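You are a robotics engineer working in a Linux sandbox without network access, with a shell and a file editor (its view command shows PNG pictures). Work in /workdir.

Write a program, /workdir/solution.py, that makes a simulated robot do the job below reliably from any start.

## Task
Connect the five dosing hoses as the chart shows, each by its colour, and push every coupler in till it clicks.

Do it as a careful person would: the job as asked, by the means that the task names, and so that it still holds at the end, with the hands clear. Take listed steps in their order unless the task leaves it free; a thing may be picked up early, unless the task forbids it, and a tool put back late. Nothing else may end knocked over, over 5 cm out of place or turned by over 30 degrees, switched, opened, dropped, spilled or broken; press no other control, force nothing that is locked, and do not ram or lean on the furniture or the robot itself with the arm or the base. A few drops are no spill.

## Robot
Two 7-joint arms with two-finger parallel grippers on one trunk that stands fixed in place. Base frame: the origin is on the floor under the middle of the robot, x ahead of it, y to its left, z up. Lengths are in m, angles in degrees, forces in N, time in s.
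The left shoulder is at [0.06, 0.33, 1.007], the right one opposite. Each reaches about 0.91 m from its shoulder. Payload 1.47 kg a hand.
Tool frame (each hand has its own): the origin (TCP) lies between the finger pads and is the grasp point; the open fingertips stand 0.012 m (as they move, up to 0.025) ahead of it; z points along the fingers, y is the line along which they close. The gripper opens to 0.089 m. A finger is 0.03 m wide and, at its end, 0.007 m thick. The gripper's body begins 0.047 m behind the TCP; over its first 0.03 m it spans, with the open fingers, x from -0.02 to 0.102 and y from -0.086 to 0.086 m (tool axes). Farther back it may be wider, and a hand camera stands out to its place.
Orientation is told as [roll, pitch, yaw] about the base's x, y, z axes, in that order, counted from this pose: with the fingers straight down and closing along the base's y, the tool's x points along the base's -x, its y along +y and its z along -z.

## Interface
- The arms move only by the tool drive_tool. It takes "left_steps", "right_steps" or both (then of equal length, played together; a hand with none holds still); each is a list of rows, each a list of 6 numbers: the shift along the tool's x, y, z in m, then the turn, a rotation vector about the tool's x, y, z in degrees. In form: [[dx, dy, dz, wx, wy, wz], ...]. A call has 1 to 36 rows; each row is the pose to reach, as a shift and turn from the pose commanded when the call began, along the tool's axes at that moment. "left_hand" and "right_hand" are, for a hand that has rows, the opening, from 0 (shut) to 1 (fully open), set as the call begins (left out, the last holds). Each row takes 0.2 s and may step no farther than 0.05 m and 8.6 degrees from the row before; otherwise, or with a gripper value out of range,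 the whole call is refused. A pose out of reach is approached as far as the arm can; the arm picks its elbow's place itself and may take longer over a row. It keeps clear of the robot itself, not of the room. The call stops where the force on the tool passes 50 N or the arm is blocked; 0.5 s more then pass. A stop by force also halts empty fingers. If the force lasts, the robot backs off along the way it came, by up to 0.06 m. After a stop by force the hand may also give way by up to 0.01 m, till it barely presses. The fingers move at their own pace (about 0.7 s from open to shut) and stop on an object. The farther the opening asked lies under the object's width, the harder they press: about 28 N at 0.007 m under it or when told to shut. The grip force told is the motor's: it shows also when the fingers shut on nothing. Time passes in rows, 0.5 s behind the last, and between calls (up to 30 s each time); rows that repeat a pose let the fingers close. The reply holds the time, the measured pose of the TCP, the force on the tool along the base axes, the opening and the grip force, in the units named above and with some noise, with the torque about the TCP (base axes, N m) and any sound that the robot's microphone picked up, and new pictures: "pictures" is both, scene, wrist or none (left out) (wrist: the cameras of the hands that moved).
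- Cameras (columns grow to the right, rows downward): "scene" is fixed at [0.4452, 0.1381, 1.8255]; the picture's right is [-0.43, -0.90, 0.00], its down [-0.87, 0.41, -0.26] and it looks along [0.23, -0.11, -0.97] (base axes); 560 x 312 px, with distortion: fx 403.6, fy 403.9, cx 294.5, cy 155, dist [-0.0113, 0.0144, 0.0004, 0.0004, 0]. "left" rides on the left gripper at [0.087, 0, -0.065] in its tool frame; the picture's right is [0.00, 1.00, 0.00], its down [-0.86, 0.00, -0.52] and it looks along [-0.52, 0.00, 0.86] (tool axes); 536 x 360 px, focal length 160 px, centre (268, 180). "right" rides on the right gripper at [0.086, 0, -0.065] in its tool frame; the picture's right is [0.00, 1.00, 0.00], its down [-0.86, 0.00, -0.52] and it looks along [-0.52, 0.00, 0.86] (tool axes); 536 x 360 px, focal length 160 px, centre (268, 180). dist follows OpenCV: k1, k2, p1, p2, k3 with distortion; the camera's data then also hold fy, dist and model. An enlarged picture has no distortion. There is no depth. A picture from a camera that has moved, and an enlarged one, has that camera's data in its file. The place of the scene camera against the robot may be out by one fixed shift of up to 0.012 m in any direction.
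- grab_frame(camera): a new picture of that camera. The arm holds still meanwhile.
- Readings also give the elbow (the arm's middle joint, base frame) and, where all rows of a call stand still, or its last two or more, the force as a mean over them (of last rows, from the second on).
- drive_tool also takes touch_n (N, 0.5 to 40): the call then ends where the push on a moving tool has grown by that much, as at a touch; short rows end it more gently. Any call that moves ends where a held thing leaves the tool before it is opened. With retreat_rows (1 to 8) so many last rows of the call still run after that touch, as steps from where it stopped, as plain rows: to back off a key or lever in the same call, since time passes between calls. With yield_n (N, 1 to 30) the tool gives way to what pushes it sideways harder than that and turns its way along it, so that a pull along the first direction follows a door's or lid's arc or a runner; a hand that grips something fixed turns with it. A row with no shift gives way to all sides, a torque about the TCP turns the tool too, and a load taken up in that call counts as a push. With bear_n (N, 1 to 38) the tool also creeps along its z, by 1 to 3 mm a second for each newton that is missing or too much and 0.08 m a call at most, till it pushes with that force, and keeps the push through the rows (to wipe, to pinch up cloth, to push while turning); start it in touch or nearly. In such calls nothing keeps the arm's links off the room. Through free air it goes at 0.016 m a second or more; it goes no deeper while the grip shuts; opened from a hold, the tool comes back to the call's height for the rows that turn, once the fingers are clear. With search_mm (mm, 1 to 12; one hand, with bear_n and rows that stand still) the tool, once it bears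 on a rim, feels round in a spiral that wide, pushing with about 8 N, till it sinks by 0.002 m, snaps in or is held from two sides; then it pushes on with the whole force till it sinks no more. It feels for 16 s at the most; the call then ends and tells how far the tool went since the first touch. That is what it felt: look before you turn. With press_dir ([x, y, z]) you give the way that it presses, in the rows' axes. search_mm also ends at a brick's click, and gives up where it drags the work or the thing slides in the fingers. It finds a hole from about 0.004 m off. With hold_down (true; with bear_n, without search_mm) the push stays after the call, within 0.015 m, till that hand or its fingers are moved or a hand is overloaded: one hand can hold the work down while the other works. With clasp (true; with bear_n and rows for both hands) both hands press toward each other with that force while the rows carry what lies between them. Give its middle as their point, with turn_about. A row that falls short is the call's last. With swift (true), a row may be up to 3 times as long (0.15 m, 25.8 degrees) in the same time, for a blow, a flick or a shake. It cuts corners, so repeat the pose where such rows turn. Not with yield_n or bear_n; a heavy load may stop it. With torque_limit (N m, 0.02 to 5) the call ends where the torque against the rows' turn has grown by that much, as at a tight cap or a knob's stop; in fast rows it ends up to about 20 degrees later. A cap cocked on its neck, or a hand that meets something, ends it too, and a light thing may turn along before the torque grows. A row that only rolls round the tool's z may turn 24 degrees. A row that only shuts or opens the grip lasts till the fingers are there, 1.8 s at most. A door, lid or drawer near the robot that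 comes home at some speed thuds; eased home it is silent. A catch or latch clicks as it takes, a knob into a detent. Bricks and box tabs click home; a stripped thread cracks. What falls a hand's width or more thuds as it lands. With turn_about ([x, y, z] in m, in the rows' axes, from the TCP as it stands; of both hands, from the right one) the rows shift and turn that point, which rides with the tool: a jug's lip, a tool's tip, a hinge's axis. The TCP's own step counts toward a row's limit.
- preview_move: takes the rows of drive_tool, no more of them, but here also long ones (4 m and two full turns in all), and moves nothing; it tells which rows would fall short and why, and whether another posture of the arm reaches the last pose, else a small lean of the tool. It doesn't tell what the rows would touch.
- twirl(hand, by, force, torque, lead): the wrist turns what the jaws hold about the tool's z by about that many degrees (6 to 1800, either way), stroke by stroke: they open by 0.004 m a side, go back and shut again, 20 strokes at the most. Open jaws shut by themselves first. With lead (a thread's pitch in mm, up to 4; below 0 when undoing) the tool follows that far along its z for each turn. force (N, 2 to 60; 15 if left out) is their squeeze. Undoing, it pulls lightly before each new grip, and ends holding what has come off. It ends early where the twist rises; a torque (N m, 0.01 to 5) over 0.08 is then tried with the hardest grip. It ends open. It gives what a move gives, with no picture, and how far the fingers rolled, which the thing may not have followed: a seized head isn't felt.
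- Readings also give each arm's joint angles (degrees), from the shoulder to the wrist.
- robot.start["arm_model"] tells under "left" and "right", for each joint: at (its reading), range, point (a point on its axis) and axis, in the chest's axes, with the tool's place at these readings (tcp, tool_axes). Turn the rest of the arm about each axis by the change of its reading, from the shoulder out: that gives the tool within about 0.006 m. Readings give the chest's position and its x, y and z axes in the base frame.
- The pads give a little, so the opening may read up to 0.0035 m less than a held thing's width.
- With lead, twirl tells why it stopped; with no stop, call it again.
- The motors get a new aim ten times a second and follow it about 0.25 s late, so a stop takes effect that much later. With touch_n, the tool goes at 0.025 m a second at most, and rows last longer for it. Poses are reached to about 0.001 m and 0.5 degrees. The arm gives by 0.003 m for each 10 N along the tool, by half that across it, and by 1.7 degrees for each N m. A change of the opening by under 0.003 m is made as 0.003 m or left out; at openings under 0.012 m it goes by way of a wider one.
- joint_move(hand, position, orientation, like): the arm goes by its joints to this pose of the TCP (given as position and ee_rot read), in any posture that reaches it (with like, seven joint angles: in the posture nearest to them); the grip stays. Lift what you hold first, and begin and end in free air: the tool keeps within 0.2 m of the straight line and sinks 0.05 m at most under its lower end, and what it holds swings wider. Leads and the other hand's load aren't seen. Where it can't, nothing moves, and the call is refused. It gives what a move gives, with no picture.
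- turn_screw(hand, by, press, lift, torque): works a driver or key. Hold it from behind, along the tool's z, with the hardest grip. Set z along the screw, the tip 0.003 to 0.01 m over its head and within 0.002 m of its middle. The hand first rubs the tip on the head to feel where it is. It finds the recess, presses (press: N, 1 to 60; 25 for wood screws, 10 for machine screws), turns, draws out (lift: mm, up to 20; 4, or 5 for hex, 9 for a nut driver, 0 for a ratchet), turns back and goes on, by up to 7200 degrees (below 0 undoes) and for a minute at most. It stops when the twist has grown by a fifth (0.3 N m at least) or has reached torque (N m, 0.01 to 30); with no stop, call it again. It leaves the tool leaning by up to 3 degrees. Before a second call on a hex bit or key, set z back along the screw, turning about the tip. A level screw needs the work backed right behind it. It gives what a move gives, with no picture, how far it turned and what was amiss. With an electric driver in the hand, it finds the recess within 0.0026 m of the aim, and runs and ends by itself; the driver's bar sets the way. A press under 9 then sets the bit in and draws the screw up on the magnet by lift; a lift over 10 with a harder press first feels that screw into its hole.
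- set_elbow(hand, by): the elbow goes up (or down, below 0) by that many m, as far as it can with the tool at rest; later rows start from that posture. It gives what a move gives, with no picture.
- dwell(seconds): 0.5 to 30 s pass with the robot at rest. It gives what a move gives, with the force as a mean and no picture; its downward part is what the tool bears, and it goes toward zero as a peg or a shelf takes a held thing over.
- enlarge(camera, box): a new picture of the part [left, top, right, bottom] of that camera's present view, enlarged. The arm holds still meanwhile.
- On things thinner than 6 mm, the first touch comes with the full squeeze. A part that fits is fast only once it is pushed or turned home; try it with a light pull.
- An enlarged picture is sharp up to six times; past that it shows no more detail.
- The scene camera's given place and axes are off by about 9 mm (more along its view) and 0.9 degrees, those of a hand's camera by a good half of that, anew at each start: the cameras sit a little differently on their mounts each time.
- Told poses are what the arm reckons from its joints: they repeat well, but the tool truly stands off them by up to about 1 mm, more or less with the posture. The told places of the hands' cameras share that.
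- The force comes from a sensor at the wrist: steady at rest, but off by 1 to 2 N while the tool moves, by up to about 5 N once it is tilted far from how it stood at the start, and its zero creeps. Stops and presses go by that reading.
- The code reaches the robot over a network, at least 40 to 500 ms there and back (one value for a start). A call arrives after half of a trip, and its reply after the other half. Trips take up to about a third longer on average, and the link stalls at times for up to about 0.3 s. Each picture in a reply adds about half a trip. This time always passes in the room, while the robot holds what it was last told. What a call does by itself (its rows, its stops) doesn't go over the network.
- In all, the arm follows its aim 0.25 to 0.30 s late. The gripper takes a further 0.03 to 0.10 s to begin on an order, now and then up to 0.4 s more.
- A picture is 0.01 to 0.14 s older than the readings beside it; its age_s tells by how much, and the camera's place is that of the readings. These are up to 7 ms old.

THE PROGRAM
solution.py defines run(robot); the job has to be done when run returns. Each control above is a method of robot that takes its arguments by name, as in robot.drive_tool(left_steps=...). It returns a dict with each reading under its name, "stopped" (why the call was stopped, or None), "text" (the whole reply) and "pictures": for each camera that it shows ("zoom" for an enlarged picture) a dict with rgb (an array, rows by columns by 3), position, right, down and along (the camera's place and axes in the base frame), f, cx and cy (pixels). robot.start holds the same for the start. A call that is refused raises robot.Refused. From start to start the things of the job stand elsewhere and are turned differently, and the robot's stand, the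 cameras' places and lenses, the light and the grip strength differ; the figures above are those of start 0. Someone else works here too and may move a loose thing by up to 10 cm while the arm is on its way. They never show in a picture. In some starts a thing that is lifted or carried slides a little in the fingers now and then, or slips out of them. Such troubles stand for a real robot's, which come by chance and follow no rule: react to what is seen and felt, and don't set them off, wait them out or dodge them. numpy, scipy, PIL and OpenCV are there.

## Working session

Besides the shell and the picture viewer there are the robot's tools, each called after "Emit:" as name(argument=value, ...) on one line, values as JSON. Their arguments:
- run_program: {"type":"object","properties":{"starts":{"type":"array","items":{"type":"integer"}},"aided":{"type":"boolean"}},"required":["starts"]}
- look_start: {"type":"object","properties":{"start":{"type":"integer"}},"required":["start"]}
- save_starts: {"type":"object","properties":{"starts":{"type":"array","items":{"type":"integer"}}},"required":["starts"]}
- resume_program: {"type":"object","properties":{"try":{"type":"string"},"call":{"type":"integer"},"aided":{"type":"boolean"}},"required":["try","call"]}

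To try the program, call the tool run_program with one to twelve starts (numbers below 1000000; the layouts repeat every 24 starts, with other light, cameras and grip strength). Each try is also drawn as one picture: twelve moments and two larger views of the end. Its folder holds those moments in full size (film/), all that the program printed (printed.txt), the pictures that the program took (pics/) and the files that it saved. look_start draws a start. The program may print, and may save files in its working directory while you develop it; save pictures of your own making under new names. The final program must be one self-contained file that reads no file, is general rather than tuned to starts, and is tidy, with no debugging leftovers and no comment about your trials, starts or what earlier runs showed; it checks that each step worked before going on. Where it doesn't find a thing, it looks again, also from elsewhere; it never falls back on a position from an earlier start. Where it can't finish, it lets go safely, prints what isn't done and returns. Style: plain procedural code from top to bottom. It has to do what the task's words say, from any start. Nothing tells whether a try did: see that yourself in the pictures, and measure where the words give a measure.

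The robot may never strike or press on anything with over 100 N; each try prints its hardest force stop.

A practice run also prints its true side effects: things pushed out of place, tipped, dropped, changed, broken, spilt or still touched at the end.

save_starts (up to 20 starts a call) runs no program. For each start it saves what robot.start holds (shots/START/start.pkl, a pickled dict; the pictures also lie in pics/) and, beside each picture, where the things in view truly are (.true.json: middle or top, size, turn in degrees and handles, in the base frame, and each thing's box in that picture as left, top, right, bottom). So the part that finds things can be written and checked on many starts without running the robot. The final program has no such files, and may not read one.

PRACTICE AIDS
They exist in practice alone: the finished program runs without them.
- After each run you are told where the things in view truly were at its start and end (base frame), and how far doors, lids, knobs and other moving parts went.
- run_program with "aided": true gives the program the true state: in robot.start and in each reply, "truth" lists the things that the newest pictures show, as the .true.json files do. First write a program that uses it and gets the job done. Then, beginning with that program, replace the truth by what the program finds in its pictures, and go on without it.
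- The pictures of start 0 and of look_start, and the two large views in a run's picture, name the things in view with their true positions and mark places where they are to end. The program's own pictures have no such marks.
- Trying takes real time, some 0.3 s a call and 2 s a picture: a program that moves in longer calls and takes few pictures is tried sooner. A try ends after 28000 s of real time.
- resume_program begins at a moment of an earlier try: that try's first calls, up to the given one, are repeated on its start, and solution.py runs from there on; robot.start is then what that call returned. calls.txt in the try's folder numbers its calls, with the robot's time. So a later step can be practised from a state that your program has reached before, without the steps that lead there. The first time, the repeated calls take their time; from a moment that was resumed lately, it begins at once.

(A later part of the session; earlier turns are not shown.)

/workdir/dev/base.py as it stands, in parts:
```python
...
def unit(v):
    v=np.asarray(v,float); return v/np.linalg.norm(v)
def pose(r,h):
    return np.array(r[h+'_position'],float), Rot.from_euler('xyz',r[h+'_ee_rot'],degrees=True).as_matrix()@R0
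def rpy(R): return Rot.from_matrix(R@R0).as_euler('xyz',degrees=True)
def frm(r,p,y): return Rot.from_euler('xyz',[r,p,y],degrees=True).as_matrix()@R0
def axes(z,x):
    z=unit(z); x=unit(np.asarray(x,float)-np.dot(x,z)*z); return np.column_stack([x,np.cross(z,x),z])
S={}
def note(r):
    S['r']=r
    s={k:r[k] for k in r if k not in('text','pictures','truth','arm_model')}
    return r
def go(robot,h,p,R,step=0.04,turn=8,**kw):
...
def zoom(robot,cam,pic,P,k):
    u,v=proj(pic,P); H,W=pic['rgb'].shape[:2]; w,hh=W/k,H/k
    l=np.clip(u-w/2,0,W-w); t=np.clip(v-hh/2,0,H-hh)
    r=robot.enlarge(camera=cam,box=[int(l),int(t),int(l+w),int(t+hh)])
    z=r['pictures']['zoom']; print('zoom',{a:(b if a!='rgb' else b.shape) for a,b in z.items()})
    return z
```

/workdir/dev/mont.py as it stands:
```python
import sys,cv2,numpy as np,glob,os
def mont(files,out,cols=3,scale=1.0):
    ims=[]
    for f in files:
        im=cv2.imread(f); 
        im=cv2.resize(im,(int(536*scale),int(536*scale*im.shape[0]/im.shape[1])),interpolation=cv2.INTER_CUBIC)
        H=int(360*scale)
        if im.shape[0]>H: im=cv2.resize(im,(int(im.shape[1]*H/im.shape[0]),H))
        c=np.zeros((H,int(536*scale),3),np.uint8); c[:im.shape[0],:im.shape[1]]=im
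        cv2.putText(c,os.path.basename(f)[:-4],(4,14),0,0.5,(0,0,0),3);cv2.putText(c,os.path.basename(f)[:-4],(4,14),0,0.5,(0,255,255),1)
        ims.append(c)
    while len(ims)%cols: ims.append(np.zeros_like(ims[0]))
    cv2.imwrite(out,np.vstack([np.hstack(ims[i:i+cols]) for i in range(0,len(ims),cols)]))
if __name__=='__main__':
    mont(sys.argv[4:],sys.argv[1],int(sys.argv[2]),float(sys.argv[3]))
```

Emit:
run_program(starts=[0])

```text
start 0: the program ran to its end; ended at 40 s after 20 calls; force stops 0; side effects: none; picture: runs/005_start0/film.png
truly, at the start (base frame, m): blue dosing hose middle [0.605, 0.061, 0.744]; blue coupler middle [0.601, 0.324, 0.748], turned -29.0 degrees; blue coupler middle [0.609, -0.202, 0.748], turned -26.0 degrees; green dosing hose middle [0.652, -0.264, 0.744]; green coupler middle [0.662, -0.116, 0.748], turned -31.0 degrees; green coupler middle [0.641, -0.411, 0.748], turned -16.0 degrees; red dosing hose middle [0.587, -0.198, 0.744]; red coupler middle [0.578, 0.015, 0.748], turned 6.0 degrees; red coupler middle [0.596, -0.411, 0.748], turned 2.0 degrees; yellow dosing hose middle [0.644, 0.201, 0.744]; yellow coupler middle [0.627, 0.433, 0.748], turned 17.0 degrees; yellow coupler middle [0.662, -0.031, 0.748], turned 34.0 degrees; purple dosing hose middle [0.571, 0.265, 0.744]; purple coupler middle [0.578, 0.438, 0.748], turned -19.0 degrees; purple coupler middle [0.565, 0.092, 0.748], turned -18.0 degrees; rinse aid jerrycan middle [0.769, 0.259, 0.823], turned -88.0 degrees
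truly, at the end (base frame, m): blue dosing hose middle [0.605, 0.061, 0.744]; blue coupler middle [0.601, 0.324, 0.748], turned -29.0 degrees; blue coupler middle [0.609, -0.202, 0.748], turned -26.0 degrees; green dosing hose middle [0.652, -0.264, 0.744]; green coupler middle [0.662, -0.116, 0.748], turned -31.0 degrees; green coupler middle [0.641, -0.411, 0.748], turned -16.0 degrees; red dosing hose middle [0.587, -0.198, 0.744]; red coupler middle [0.578, 0.015, 0.748], turned 6.0 degrees; red coupler middle [0.596, -0.411, 0.748], turned 2.0 degrees; yellow dosing hose middle [0.644, 0.201, 0.744]; yellow coupler middle [0.627, 0.433, 0.748], turned 17.0 degrees; yellow coupler middle [0.662, -0.031, 0.748], turned 34.0 degrees; purple dosing hose middle [0.571, 0.265, 0.744]; purple coupler middle [0.578, 0.438, 0.748], turned -19.0 degrees; purple coupler middle [0.565, 0.092, 0.748], turned -18.0 degrees; rinse aid jerrycan middle [0.769, 0.259, 0.823], turned -88.0 degrees
046, 'rgb': (360, 536, 3)}
0.04 [0.4998, 0.2005, 1.0498] [0.1, 0.2, 89.8]
zoom {'position': array([ 0.4997, -0.1987,  1.1305]), 'right': array([-1.0e+00, -7.8e-03,  9.0e-04]), 'down': array([9.0e-04, 2.4e-03, 1.0e+00]), 'along': array([-0.0078,  1.    , -0.0023]), 'f': 639.4, 'cx': 276.0, 'cy': 228.0, 'age_s': 0.039, 'rgb': (360, 536, 3)}
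0.0299 [0.4998, 0.2005, 1.0498] [0.1, 0.2, 89.8]
zoom {'position': array([ 0.4997, -0.1987,  1.1305]), 'right': array([-1.0e+00, -7.8e-03,  9.0e-04]), 'down': array([8.0e-04, 2.4e-03, 1.0e+00]), 'along': array([-0.0078,  1.    , -0.0023]), 'f': 639.4, 'cx': 276.0, 'cy': 228.0, 'age_s': 0.042, 'rgb': (360, 536, 3)}
0.0161 [0.4998, 0.2005, 1.0498] [0.1, 0.2, 89.8]
zoom {'position': array([ 0.4997, -0.1987,  1.1305]), 'right': array([-1.0e+00, -7.8e-03,  9.0e-04]), 'down': array([8.0e-04, 2.4e-03, 1.0e+00]), 'along': array([-0.0078,  1.    , -0.0023]), 'f': 639.4, 'cx': 276.0, 'cy': 228.0, 'age_s': 0.038, 'rgb': (360, 536, 3)}
0.0 [0.4998, 0.2005, 1.0498] [0.1, 0.2, 89.8]
zoom {'position': array([ 0.4997, -0.1987,  1.1305]), 'right': array([-1.0e+00, -7.7e-03,  9.0e-04]), 'down': array([9.0e-04, 2.4e-03, 1.0e+00]), 'along': array([-0.0077,  1.    , -0.0024]), 'f': 639.4, 'cx': 276.0, 'cy': 228.0, 'age_s': 0.022, 'rgb': (360, 536, 3)}
zoom {'position': array([ 0.4997, -0.1987,  1.1305]), 'right': array([-1.0e+00, -7.8e-03,  9.0e-04]), 'down': array([9.0e-04, 2.4e-03, 1.0e+00]), 'along': array([-0.0078,  1.    , -0.0023]), 'f': 319.7, 'cx': 272.0, 'cy': 124.0, 'age_s': 0.047, 'rgb': (360, 536, 3)}
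left go [0.5  0.2  1.05] got [0.5005 0.1988 1.0498] ang 0.4 None F [-0.2, 0.4, 0.4] gap 0.0161 [25.3, -3.8, -8.3, 107.5, -0.9, 76.4, 17.4] t 37.0
zoom {'position': array([ 0.4997, -0.1987,  1.1305]), 'right': array([-1.0e+00, -7.8e-03,  9.0e-04]), 'down': array([8.0e-04, 2.4e-03, 1.0e+00]), 'along': array([-0.0078,  1.    , -0.0023]), 'f': 639.4, 'cx': 276.0, 'cy': 228.0, 'age_s': 0.026, 'rgb': (360, 536, 3)}
zoom {'position': array([ 0.4997, -0.1987,  1.1305]), 'right': array([-1.0e+00, -7.8e-03,  9.0e-04]), 'down': array([9.0e-04, 2.4e-03, 1.0e+00]), 'along': array([-0.0078,  1.    , -0.0024]), 'f': 319.7, 'cx': 272.0, 'cy': 124.0, 'age_s': 0.041, 'rgb': (360, 536, 3)}
zoom {'position': array([ 0.4997, -0.1987,  1.1305]), 'right': array([-1.0e+00, -7.8e-03,  9.0e-04]), 'down': array([9.0e-04, 2.4e-03, 1.0e+00]), 'along': array([-0.0078,  1.    , -0.0024]), 'f': 951.9, 'cx': 279.9, 'cy': 370.6, 'age_s': 0.035, 'rgb': (360, 536, 3)}
```

```bash
cd /workdir; R=$(ls -d runs/* | tail -1); grep -v ^zoom $R/printed.txt | cut -c1-250;  python3 dev/mont.py v/m.png 3 1 $(ls $R/pics/*.png | grep -v 000_ | grep -v scene)
```

```text
left go [0.5  0.2  1.05] got [0.4999 0.2006 1.0498] ang 0.2 None F [-0.3, 0.3, 0.1] gap 0.0889 [29.2, -4.1, -12.4, 107.7, -0.7, 76.3, -73.2] t 3.4
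[ 0.5       -0.0993461  1.1707867] [ 3.81666562e-14 -5.88230225e+01  9.00000000e+01]
right go [ 0.45 -0.25  1.1 ] got [ 0.4504 -0.2499  1.1002] ang 0.2 None F [0.4, -0.1, 0.0] gap 0.0889 [40.5, -17.0, -24.0, 110.8, -7.1, 84.8, -61.8] t 7.3
right go [ 0.45 -0.25  1.1 ] got [ 0.4492 -0.2506  1.0998] ang 0.1 None F [0.1, -0.2, 0.0] gap 0.0889 [28.2, -15.9, -14.0, 111.0, -3.7, 84.5, 35.0] t 11.3
right go [ 0.45 -0.25  1.1 ] got [ 0.4502 -0.2493  1.1   ] ang 0.3 None F [-0.4, -0.2, -0.2] gap 0.0889 [18.3, -15.3, -5.7, 110.9, -1.3, 84.3, 103.1] t 14.4
right go [ 0.5    -0.0993  1.1708] got [ 0.4994 -0.0989  1.1701] ang 0.4 None F [-0.5, -2.2, -1.4] gap 0.0889 [21.5, -7.5, -16.1, 109.4, 58.0, 79.0, 82.3] t 17.2
0.0889 [0.4998, 0.2005, 1.0498] [0.1, 0.2, 89.8]
0.04 [0.4998, 0.2005, 1.0498] [0.1, 0.2, 89.8]
0.0299 [0.4998, 0.2005, 1.0498] [0.1, 0.2, 89.8]
0.0161 [0.4998, 0.2005, 1.0498] [0.1, 0.2, 89.8]
0.0 [0.4998, 0.2005, 1.0498] [0.1, 0.2, 89.8]
left go [0.5  0.2  1.05] got [0.5005 0.1988 1.0498] ang 0.4 None F [-0.2, 0.4, 0.4] gap 0.0161 [25.3, -3.8, -8.3, 107.5, -0.9, 76.4, 17.4] t 37.0
```

View /workdir/v/m.png

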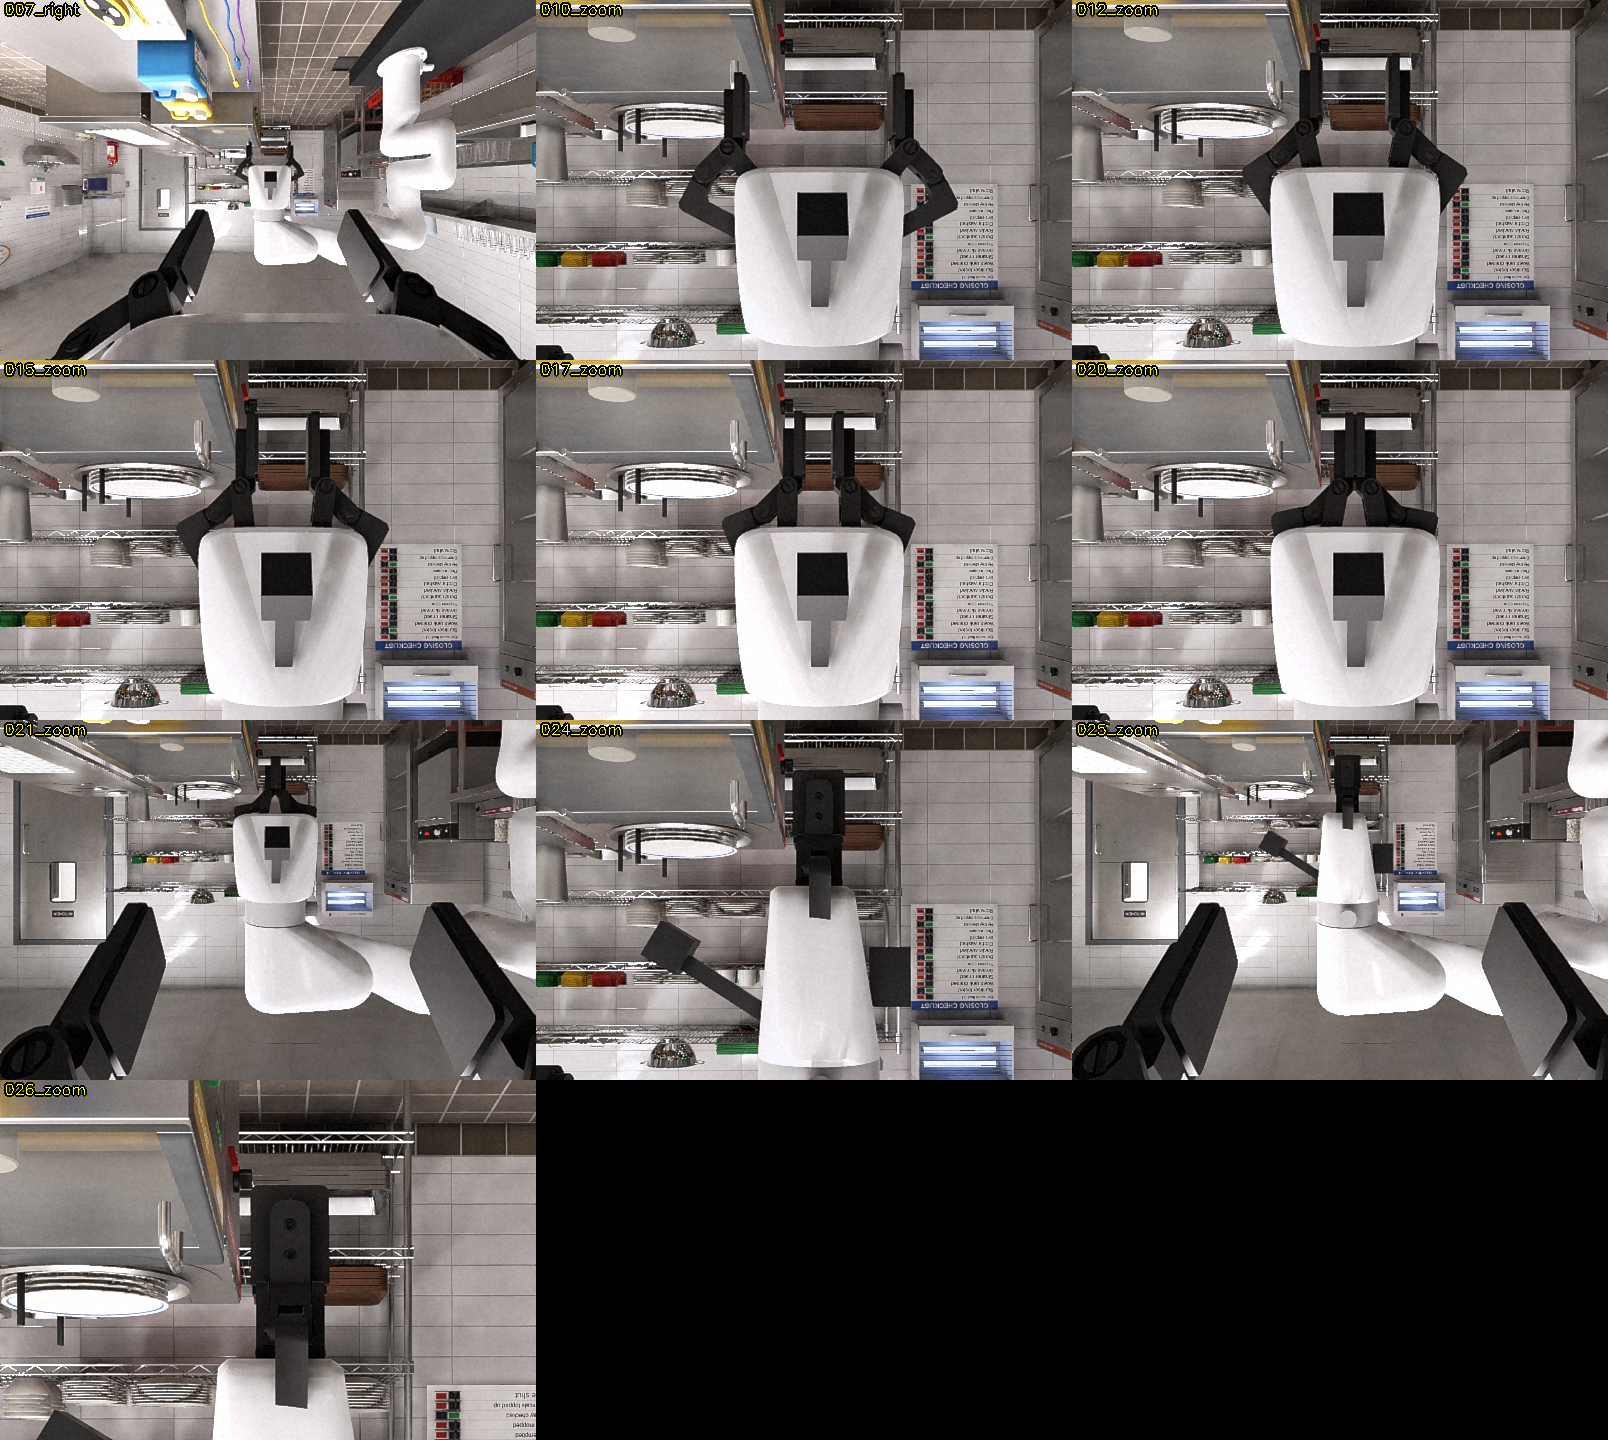

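```bash
cd /workdir; python3 - <<'EOF'
s=open('dev/base.py').read()
s=s.replace("def note(r):","import builtins\nLOG=open('log.txt','w')\ndef print(*a):\n    builtins.print(*a,file=LOG); LOG.flush()\ndef note(r):")
s=s.replace("""; print('zoom',{a:(b if a!='rgb' else b.shape) for a,b in z.items()})""","")
s+='''
def toolR(u,n,a):
    a=np.radians(a); u=unit(u); n=unit(n-np.dot(n,u)*u)
    return axes(-n*np.cos(a)+u*np.sin(a),-u*np.cos(a)-n*np.sin(a))
Z=np.array([0,0,1.])
def couplers(r,col):
    return [t for t in r['truth'] if t['name']==col+' coupler']
def show(r,col):
    print('   truth',[(t['centre'],t['tilt'],t['yaw']) for t in couplers(r,col)])
def extra(r):
    print('   |',[l for l in r['text'].split('\\n') if not any(l.startswith(k) for k in ('left_','right_','chest','clock'))], r.get('left_grasp_force'),r.get('right_grasp_force'),r.get('left_moment'),r.get('right_moment'))
'''
open('dev/base.py','w').write(s)
EOF
cat > dev/e3.py <<'EOF'
def grasp(robot,h,C,u,lean,a,gap=0.028):
    u=unit(u); C=np.array(C); side=np.cross(Z,u); side*=-np.sign(side[0])
    n=Z*np.cos(np.radians(lean))+side*np.sin(np.radians(lean))
    R=toolR(u,n,a); ar=np.radians(a)
    low=0.024*np.cos(ar)+0.015*np.sin(ar); lead=0.015*np.cos(ar)+0.024*np.sin(ar)
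    p=C+u*(0.014-0.003-lead)+n*low
    go(robot,h,p+n*0.06,R,grip=gap/0.089)
    go(robot,h,p+n*0.01,R,step=0.02,pictures='wrist')
    r=go(robot,h,p-n*0.012,R,step=0.004,touch_n=3); extra(r)
    r=note(robot.drive_tool(**{h+'_steps':[[0]*6]*3,h+'_hand':0},pictures='wrist')); extra(r)
    q,Rq=pose(r,h); print('closed',r[h+'_finger_gap'],'depth',np.dot(p-q,n),r[h+'_ft_force'])
    r=go(robot,h,q+n*0.05,R,step=0.02,pictures='both')
    return r,R.T@u,R.T@n
def inhand(r,h,col):
    q,Rq=pose(r,h)
    t=min(couplers(r,col),key=lambda t:np.linalg.norm(t['centre']-q))
    c=Rq.T@(t['centre']-q); print('   inhand',np.round(c,4),t['tilt'],r[h+'_finger_gap']); return c
def plug(robot,h,col,S0,a,psi=0):
    c=inhand(S['r'],h,col)
    R=toolR(-Z,-np.array([np.cos(np.radians(psi)),np.sin(np.radians(psi)),0]),a)
    S0=np.array(S0)
    q,Rq=pose(S['r'],h)
    go(robot,h,[0.6,q[1],max(0.87,S0[2]+0.05)],Rq)
    r=go(robot,h,S0+Z*0.08-R@c-[0.06,0,0],R,pictures='both'); show(r,col); c=inhand(r,h,col)
    r=go(robot,h,S0+Z*0.06-R@c,R,pictures='both'); show(r,col)
    zoom(robot,h,r['pictures'][h],S0+Z*0.03,3)
    r=go(robot,h,S0+Z*0.033-R@c,R,step=0.01)
    r=note(robot.drive_tool(**{h+'_steps':[[0]*6]*3},bear_n=25,search_mm=10,press_dir=list(R.T@-Z),pictures='both')); extra(r); show(r,col); inhand(r,h,col)
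    print(r[h+'_position'],r[h+'_ft_force'],r['clock'])
    zoom(robot,'scene',r['pictures']['scene'],S0+Z*0.03,5)
    r=note(robot.drive_tool(**{h+'_steps':[[0]*6]*3,h+'_hand':0.35},pictures='wrist')); extra(r)
    q,Rq=pose(r,h)
    r=go(robot,h,q-R[:,2]*0.1,R,pictures='both'); show(r,col)
def run(robot):
    note(robot.start)
    h='left'
    go(robot,h,[0.5,0.15,1.0],frm(0,0,130))
    go(robot,h,[0.55,0.05,0.9],frm(0,0,265))
    r,u,n=grasp(robot,h,[0.662,-0.031,0.748],[0.07,-1,0],30,10)
    plug(robot,h,'yellow',[0.722,0.122,0.815],10)
    go(robot,h,[0.55,0.3,0.95],frm(0,0,100),pictures='both')
    r=go(robot,h,[0.55,0.4,0.9],frm(0,0,90),pictures='both'); show(r,'yellow')
EOF
cat dev/base.py dev/e3.py > solution.py
```

```text
(no output)
```

Emit:
run_program(starts=[0], aided=true)

```text
start 0: the program ran to its end; ended at 51 s after 18 calls; force stops 0; side effects: none; picture: runs/006_start0/film.png
truly, at the start (base frame, m): blue dosing hose middle [0.605, 0.061, 0.744]; blue coupler middle [0.601, 0.324, 0.748], turned -29.0 degrees; blue coupler middle [0.609, -0.202, 0.748], turned -26.0 degrees; green dosing hose middle [0.652, -0.264, 0.744]; green coupler middle [0.662, -0.116, 0.748], turned -31.0 degrees; green coupler middle [0.641, -0.411, 0.748], turned -16.0 degrees; red dosing hose middle [0.587, -0.198, 0.744]; red coupler middle [0.578, 0.015, 0.748], turned 6.0 degrees; red coupler middle [0.596, -0.411, 0.748], turned 2.0 degrees; yellow dosing hose middle [0.644, 0.201, 0.744]; yellow coupler middle [0.627, 0.433, 0.748], turned 17.0 degrees; yellow coupler middle [0.662, -0.031, 0.748], turned 34.0 degrees; purple dosing hose middle [0.571, 0.265, 0.744]; purple coupler middle [0.578, 0.438, 0.748], turned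 -19.0 degrees; purple coupler middle [0.565, 0.092, 0.748], turned -18.0 degrees; rinse aid jerrycan middle [0.769, 0.259, 0.823], turned -88.0 degrees
truly, at the end (base frame, m): blue dosing hose middle [0.605, 0.061, 0.744]; blue coupler middle [0.601, 0.324, 0.748], turned -29.0 degrees; blue coupler middle [0.609, -0.202, 0.748], turned -26.0 degrees; green dosing hose middle [0.652, -0.264, 0.744]; green coupler middle [0.662, -0.116, 0.748], turned -31.0 degrees; green coupler middle [0.641, -0.411, 0.748], turned -16.0 degrees; red dosing hose middle [0.587, -0.198, 0.744]; red coupler middle [0.578, 0.015, 0.748], turned 6.0 degrees; red coupler middle [0.596, -0.411, 0.748], turned 2.0 degrees; yellow dosing hose middle [0.688, 0.272, 0.839]; yellow coupler middle [0.618, 0.469, 0.752], turned 21.0 degrees; yellow coupler middle [0.755, 0.071, 0.824], turned -165.0 degrees; purple dosing hose middle [0.571, 0.265, 0.744]; purple coupler middle [0.578, 0.438, 0.748], turned -19.0 degrees; purple coupler middle [0.565, 0.092, 0.748], turned -18.0 degrees; cutlery polisher stop button middle [0.564, 0.62, 0.77], slid to -0.0 (shut 0.0, open 0.004)
truly, parts that move: cutlery polisher stop button slides from 0 (shut) to 4 (open) mm: -0 at the start, -0 to -0 on the way, -0 at the end
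```

```bash
cd /workdir; R=$(ls -d runs/* | tail -1); ls $R; cat $R/log.txt | cut -c1-350;  python3 dev/mont.py v/m.png 4 0.9 $(ls $R/pics/*.png | grep -v 000_ )
```

```text
calls.txt
film
film.png
log.txt
pics
printed.txt
solution.py
left go [0.5  0.15 1.  ] got [0.4999 0.1505 1.    ] ang 0.1 None F [-0.5, 0.4, 0.3] gap 0.0889 [30.2, 0.0, -8.0, 111.4, -0.1, 68.7, -27.8] t 4.4
left go [0.55 0.05 0.9 ] got [0.5505 0.0495 0.9005] ang 0.1 None F [-0.1, 0.2, 0.2] gap 0.0889 [43.3, 22.4, -15.7, 99.7, 6.9, 59.0, 110.3] t 9.2
left go [ 0.6184 -0.0261  0.8227] got [ 0.6186 -0.0262  0.8224] ang 0.3 None F [-0.2, 0.6, 0.3] gap 0.0275 [54.6, 35.6, -22.2, 109.5, 2.3, 7.6, 128.5] t 11.8
left go [ 0.6434 -0.0243  0.7794] got [ 0.6432 -0.0241  0.779 ] ang 0.5 None F [0.1, 0.5, 0.1] gap 0.0275 [49.3, 43.5, -18.3, 103.4, 4.3, 5.3, 126.8] t 13.6
left go [ 0.6543 -0.0236  0.7603] got [ 0.6474 -0.0237  0.7734] ang 0.2 stopped in row 4 (left hand): the force on the tool changed by as much as was asked; the commanded pose now lies on the row's line, as far along as the tool got F [-0.1, 0.7, 1.4] gap 0.0275 [48.6, 44.8, -17.9, 102.2, 4.4, 5.1, 126.4] t 15.8
   | ["left joints allow a turn about the tool's z of: [350.0, -90.0]", "stopped in row 4 (left hand): the force on the tool changed by as much as was asked; the commanded pose now lies on the row's line, as far along as the tool got"] 0.1 0.0 [-0.01, 0.07, -0.04] [0.05, -0.02, -0.01]
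   | ["left joints allow a turn about the tool's z of: [350.0, -90.0]"] 28.2 0.1 [-0.03, 0.06, -0.05] [0.04, -0.03, -0.01]
closed 0.0161 depth -0.0027510075272206376 [0.0, 0.3, 0.7]
left go [ 0.6224 -0.0255  0.8166] got [ 0.6221 -0.0256  0.8168] ang 0.3 None F [0.2, 0.5, 0.3] gap 0.0161 [53.7, 36.6, -21.4, 108.6, 3.8, 7.5, 127.0] t 20.1
   inhand [-0.0031 -0.0004  0.0305] 90 0.0161
left go [ 0.6    -0.0256  0.87  ] got [ 0.6001 -0.0257  0.8693] ang 0.0 None F [0.0, 0.7, 0.0] gap 0.0161 [60.1, 28.2, -26.9, 112.9, 1.6, 12.3, 128.9] t 22.2
left go [0.6325 0.1216 0.9033] got [0.6319 0.1214 0.9039] ang 0.3 None F [0.3, 0.1, 0.4] gap 0.0161 [96.7, 105.8, -90.9, 135.0, -18.3, -42.6, 119.4] t 26.3
   truth [([0.628, 0.442, 0.757], 56, -13.0), ([0.661, 0.122, 0.896], 0, -150.0)]
   inhand [-0.0028 -0.0005  0.03  ] 0 0.0161
left go [0.6929 0.1215 0.883 ] got [0.6928 0.1221 0.8833] ang 0.2 None F [0.6, 0.1, 0.7] gap 0.0161 [85.7, 102.6, -87.4, 122.5, -9.9, -39.1, 110.0] t 28.5
   truth [([0.632, 0.439, 0.755], 63, 4.0), ([0.722, 0.122, 0.875], 0, -150.0)]
left go [0.6929 0.1215 0.856 ] got [0.6931 0.1211 0.8556] ang 0.5 None F [0.2, 0.3, 0.7] gap 0.0161 [85.7, 105.0, -83.8, 121.3, -3.4, -38.5, 107.5] t 31.8
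   | ["left joints allow a turn about the tool's z of: [300.0, -270.0]", 'the left tool went since the first touch: [0.0028, 0.001, -0.0072]', 'stopped in row 3 (left hand): the held thing left the tool; the commanded pose is now the measured one'] 22.8 0.0 [0.01, 0.19, 0.0] [0.01, -0.02, -0.01]
   truth [([0.618, 0.469, 0.752], 69, 21.0), ([0.755, 0.071, 0.824], 65, -165.0)]
   inhand [-0.0033  0.0512  0.0607] 65 0.0
[0.6959, 0.1224, 0.8374] [0.6, 0.0, 1.0] 36.8
   | ["left joints allow a turn about the tool's z of: [300.0, -270.0]"] 0.0 0.0 [0.01, 0.22, -0.03] [0.02, 0.0, -0.01]
left go [0.5974 0.1225 0.8548] got [0.5973 0.1228 0.8553] ang 0.3 None F [0.7, 0.3, 1.0] gap 0.0308 [103.4, 101.6, -76.1, 140.7, 2.0, -40.1, 102.9] t 42.5
   truth [([0.618, 0.469, 0.752], 69, 21.0), ([0.755, 0.071, 0.824], 65, -165.0)]
left go [0.55 0.3  0.95] got [0.5499 0.2994 0.9506] ang 0.3 None F [-0.1, 0.0, 0.1] gap 0.0308 [39.1, 60.6, -83.2, 73.9, -120.3, -92.3, 66.4] t 47.1
left go [0.55 0.4  0.9 ] got [0.5498 0.4006 0.9   ] ang 0.4 None F [0.0, 0.3, 0.2] gap 0.0308 [26.2, 56.7, -70.8, 78.0, -126.8, -81.2, 47.4] t 49.8
   truth [([0.618, 0.469, 0.752], 69, 21.0), ([0.755, 0.071, 0.824], 65, -165.0)]
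```

View /workdir/v/m.png

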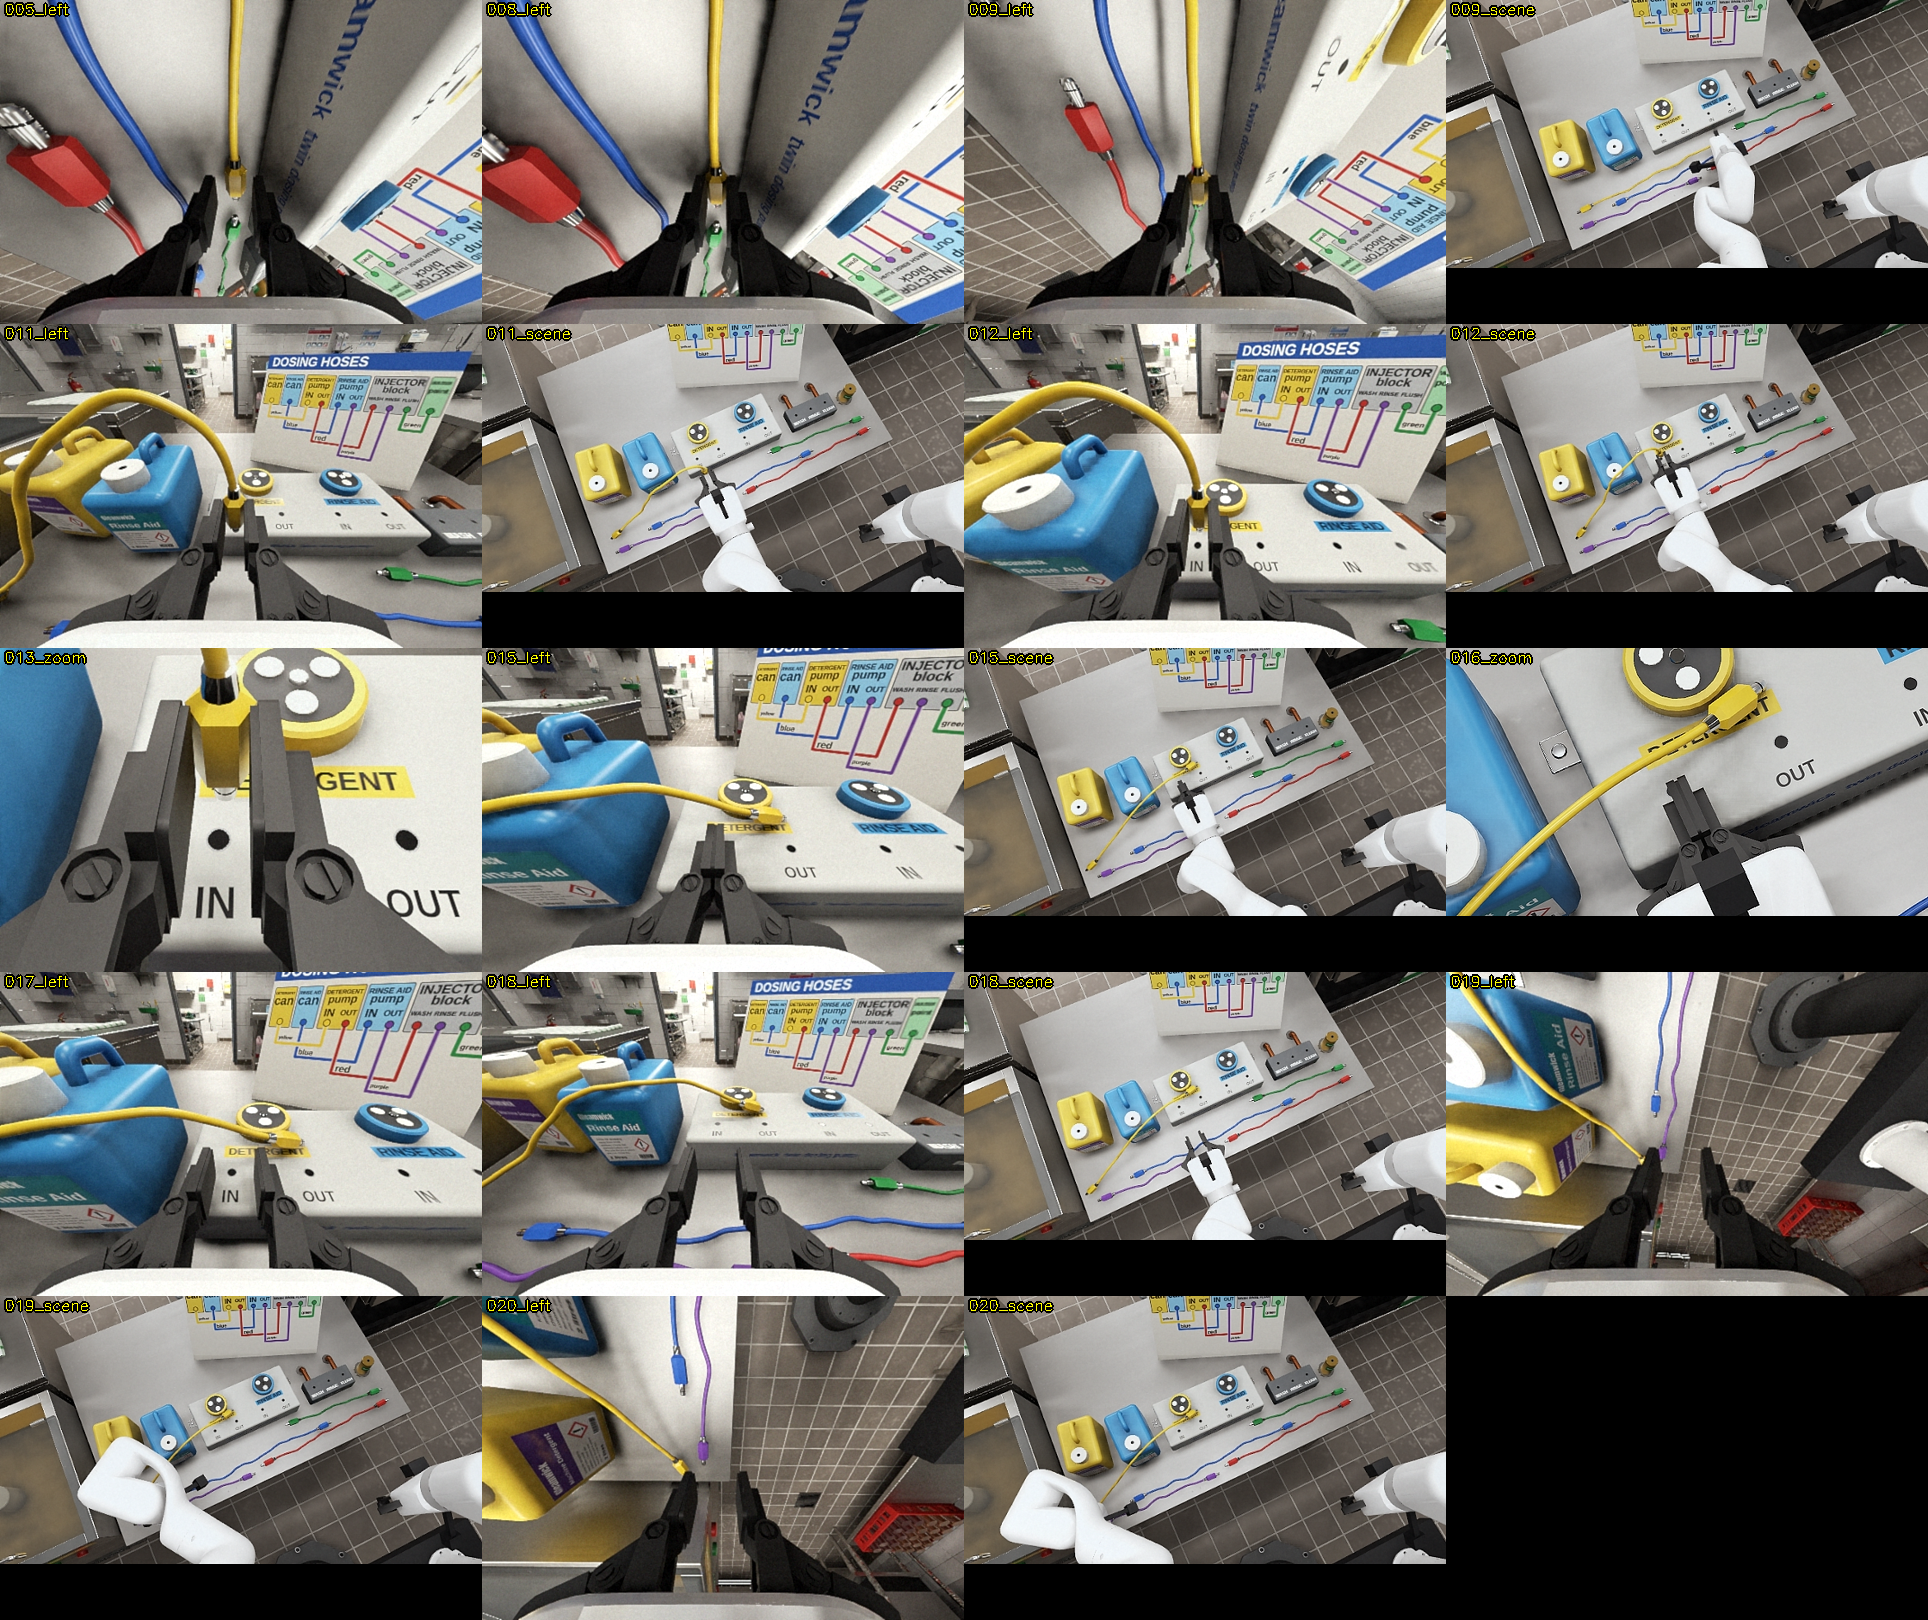

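```bash
cd /workdir; cat > dev/kin2.py <<'EOF'
def fk(h,q):
    m=S['model'][h]; q=np.atleast_2d(q); N=len(q)
    R=np.tile(np.eye(3),(N,1,1)); t=np.tile(S['chest'],(N,1)); P=[];A=[]
    for i in range(7):
        a=unit(m['axis'][i]); p=np.array(m['point'][i])
        P.append(R@p+t); A.append(R@a)
        Ri=Rot.from_rotvec(np.radians(q[:,i:i+1]-m['at'][i])*a).as_matrix()
        t=t+np.einsum('nij,nj->ni',R,p-Ri@p); R=R@Ri
    return R@np.array(m['tcp'])+t, R@np.array(m['tool_axes']).T, np.stack(P,1), np.stack(A,1)
def ik(h,p,R,q0,iters=60):
    lo,hi=np.array(S['model'][h]['range']).T
    p=np.atleast_2d(p); R=np.asarray(R).reshape(-1,3,3); q=np.broadcast_to(np.array(q0,float),(len(p),7)).copy()
    for it in range(iters):
        a,Ra,P,A=fk(h,q)
        e=np.hstack([p-a,0.3*Rot.from_matrix(R@Ra.transpose(0,2,1)).as_rotvec()])
        J=np.concatenate([np.cross(A,a[:,None]-P),0.3*A],2).transpose(0,2,1)
        w=0.03*(1-it/iters)**3+1e-4
        pull=np.array([0,0,1,0,0.6,0,0])*w
        H=J.transpose(0,2,1)@J+np.diag(pull**2+1e-4*(1.02-it/iters))
        g=np.einsum('nji,nj->ni',J,e)-pull**2*np.radians(q)
        dq=np.degrees(np.linalg.solve(H,g[...,None])[...,0])
        dq*=np.minimum(1,20/np.abs(dq).max(1,keepdims=True).clip(1e-9))
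        q=np.clip(q+dq,lo+5,hi-5)
    return q,np.linalg.norm(e,axis=1)
def jm(robot,h,p,R,seed=None):
    q0=S['r'][h+'_joint angles'] if seed is None else seed
    q,e=ik(h,p,R,q0)
    t0=S['r']['clock']
    r=note(robot.joint_move(hand=h,position=[float(v) for v in p],orientation=[float(v) for v in rpy(R)],like=[float(v) for v in q[0]]))
    a,Ra=pose(r,h)
    print(h,'jm',np.round(p,4),'got',a,'ang',round(np.degrees(Rot.from_matrix(Ra.T@R).magnitude()),1),'like',np.round(q[0]),round(e[0],4),r[h+'_joint angles'],r['stopped'],'dt',round(r['clock']-t0,1),r[h+'_ft_force'])
    return r
def init(robot):
    note(robot.start); S['model']=robot.start['arm_model']; S['chest']=np.array(robot.start['chest position'])
EOF
cat > dev/e4.py <<'EOF'
def hose(r,col):
    print('   truth',[{k:v for k,v in t.items() if k in('centre','tilt','corners','top_z')} for t in r['truth'] if t['name'].startswith(col)])
def grasp(robot,h,C,u,lean,a,gap=0.028):
    u=unit(u); C=np.array(C); side=np.cross(Z,u); side*=-np.sign(side[0])
    n=Z*np.cos(np.radians(lean))+side*np.sin(np.radians(lean))
    R=toolR(u,n,a); ar=np.radians(a)
    low=0.024*np.cos(ar)+0.015*np.sin(ar); lead=0.015*np.cos(ar)+0.024*np.sin(ar)
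    p=C+u*(0.014-0.003-lead)+n*low
    s=1 if (u[1]<0)==(h=='left') else -1
    jm(robot,h,p+n*0.12,R,[0,30,0,100,0,60,90*s])
    go(robot,h,p+n*0.005,R,grip=gap/0.089)
    r=go(robot,h,p-n*0.012,R,step=0.004,touch_n=3); extra(r)
    r=note(robot.drive_tool(**{h+'_steps':[[0]*6]*3,h+'_hand':0},pictures='wrist')); extra(r)
    q,Rq=pose(r,h); print('closed',r[h+'_finger_gap'],'depth',np.dot(p-q,n),r[h+'_ft_force'])
    r=go(robot,h,q+n*0.08,R,step=0.02,pictures='both')
    return r,R.T@u,R.T@n
def inhand(r,h,col):
    q,Rq=pose(r,h)
    t=min(couplers(r,col),key=lambda t:np.linalg.norm(t['centre']-q))
    c=Rq.T@(t['centre']-q); print('   inhand',np.round(c,4),t['tilt'],r[h+'_finger_gap']); return c
def plug(robot,h,col,S0,a,psi=0,high=0.08):
    c=inhand(S['r'],h,col)
    R=toolR(-Z,-np.array([np.cos(np.radians(psi)),np.sin(np.radians(psi)),0]),a)
    S0=np.array(S0)
    jm(robot,h,S0+Z*high-R@c-[0.06,0,0],R,[0,40,0,110,0,-30,0])
    r=robot.grab_frame(camera='scene'); hose(r,col)
    r=go(robot,h,S0+Z*0.06-R@c,R,pictures='both'); hose(r,col);c=inhand(r,h,col)
    zoom(robot,h,r['pictures'][h],S0+Z*0.03,3)
    r=go(robot,h,S0+Z*0.036-R@c,R,step=0.01)
    r=go(robot,h,S0+Z*0.01-R@c,R,step=0.002,touch_n=4,pictures='wrist'); extra(r); hose(r,col)
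    r=note(robot.drive_tool(**{h+'_steps':[[0]*6]*3},bear_n=30,search_mm=8,press_dir=list(R.T@-Z),pictures='both')); extra(r); hose(r,col); inhand(r,h,col)
    print(r[h+'_position'],r[h+'_ft_force'],r['clock'])
    zoom(robot,'scene',r['pictures']['scene'],S0+Z*0.03,5)
    q,Rq=pose(r,h)
    r=go(robot,h,q+Z*0.004,Rq,step=0.001,touch_n=5,pictures='wrist'); extra(r); hose(r,col)
    r=note(robot.drive_tool(**{h+'_steps':[[0]*6]*3,h+'_hand':0.35},pictures='wrist')); extra(r)
    q,Rq=pose(r,h)
    r=go(robot,h,q-R[:,2]*0.1,R,pictures='both'); hose(r,col)
def run(robot):
    init(robot)
    h='right'
    r,u,n=grasp(robot,h,[0.596,-0.411,0.748],[0.04,-1,0],0,10)
    plug(robot,h,'red',[0.729,-0.2147,0.785],10)
    r,u,n=grasp(robot,h,[0.641,-0.411,0.748],[-0.07,-1,0],0,10)
    plug(robot,h,'green',[0.729,-0.4083,0.81],10)
    jm(robot,h,[0.5,-0.3,0.95],frm(0,20,180))
    robot.grab_frame(camera='right')
EOF
cat dev/base.py dev/kin2.py dev/e4.py > solution.py
```

```text
(no output)
```

Emit:
run_program(starts=[0], aided=true)

```text
start 0: the program ran to its end; ended at 105 s after 34 calls; force stops 3, the hardest at 65 N; side effects: none; picture: runs/007_start0/film.png
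truly, at the start (base frame, m): blue dosing hose middle [0.605, 0.061, 0.744]; blue coupler middle [0.601, 0.324, 0.748], turned -29.0 degrees; blue coupler middle [0.609, -0.202, 0.748], turned -26.0 degrees; green dosing hose middle [0.652, -0.264, 0.744]; green coupler middle [0.662, -0.116, 0.748], turned -31.0 degrees; green coupler middle [0.641, -0.411, 0.748], turned -16.0 degrees; red dosing hose middle [0.587, -0.198, 0.744]; red coupler middle [0.578, 0.015, 0.748], turned 6.0 degrees; red coupler middle [0.596, -0.411, 0.748], turned 2.0 degrees; yellow dosing hose middle [0.644, 0.201, 0.744]; yellow coupler middle [0.627, 0.433, 0.748], turned 17.0 degrees; yellow coupler middle [0.662, -0.031, 0.748], turned 34.0 degrees; purple dosing hose middle [0.571, 0.265, 0.744]; purple coupler middle [0.578, 0.438, 0.748], turned -19.0 degrees; purple coupler middle [0.565, 0.092, 0.748], turned -18.0 degrees; rinse aid jerrycan middle [0.769, 0.259, 0.823], turned -88.0 degrees
truly, at the end (base frame, m): blue dosing hose middle [0.606, 0.061, 0.744]; blue coupler middle [0.601, 0.324, 0.748], turned -12.0 degrees; blue coupler middle [0.609, -0.202, 0.748], turned 19.0 degrees; green dosing hose middle [0.777, -0.343, 0.855]; green coupler middle [0.826, -0.255, 0.764], turned -56.0 degrees; green coupler middle [0.73, -0.415, 0.823], turned 180.0 degrees; red dosing hose middle [0.646, -0.051, 0.746]; red coupler middle [0.582, 0.151, 0.749], turned 20.0 degrees; red coupler middle [0.68, -0.261, 0.748], turned -175.0 degrees; yellow dosing hose middle [0.644, 0.201, 0.744]; yellow coupler middle [0.627, 0.433, 0.748], turned 34.0 degrees; yellow coupler middle [0.662, -0.032, 0.748], turned 33.0 degrees; purple dosing hose middle [0.566, 0.274, 0.744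]; purple coupler middle [0.579, 0.446, 0.748], turned 11.0 degrees; purple coupler middle [0.528, 0.106, 0.748], turned 180.0 degrees; rinse aid jerrycan middle [0.769, 0.259, 0.823], turned -88.0 degrees
```

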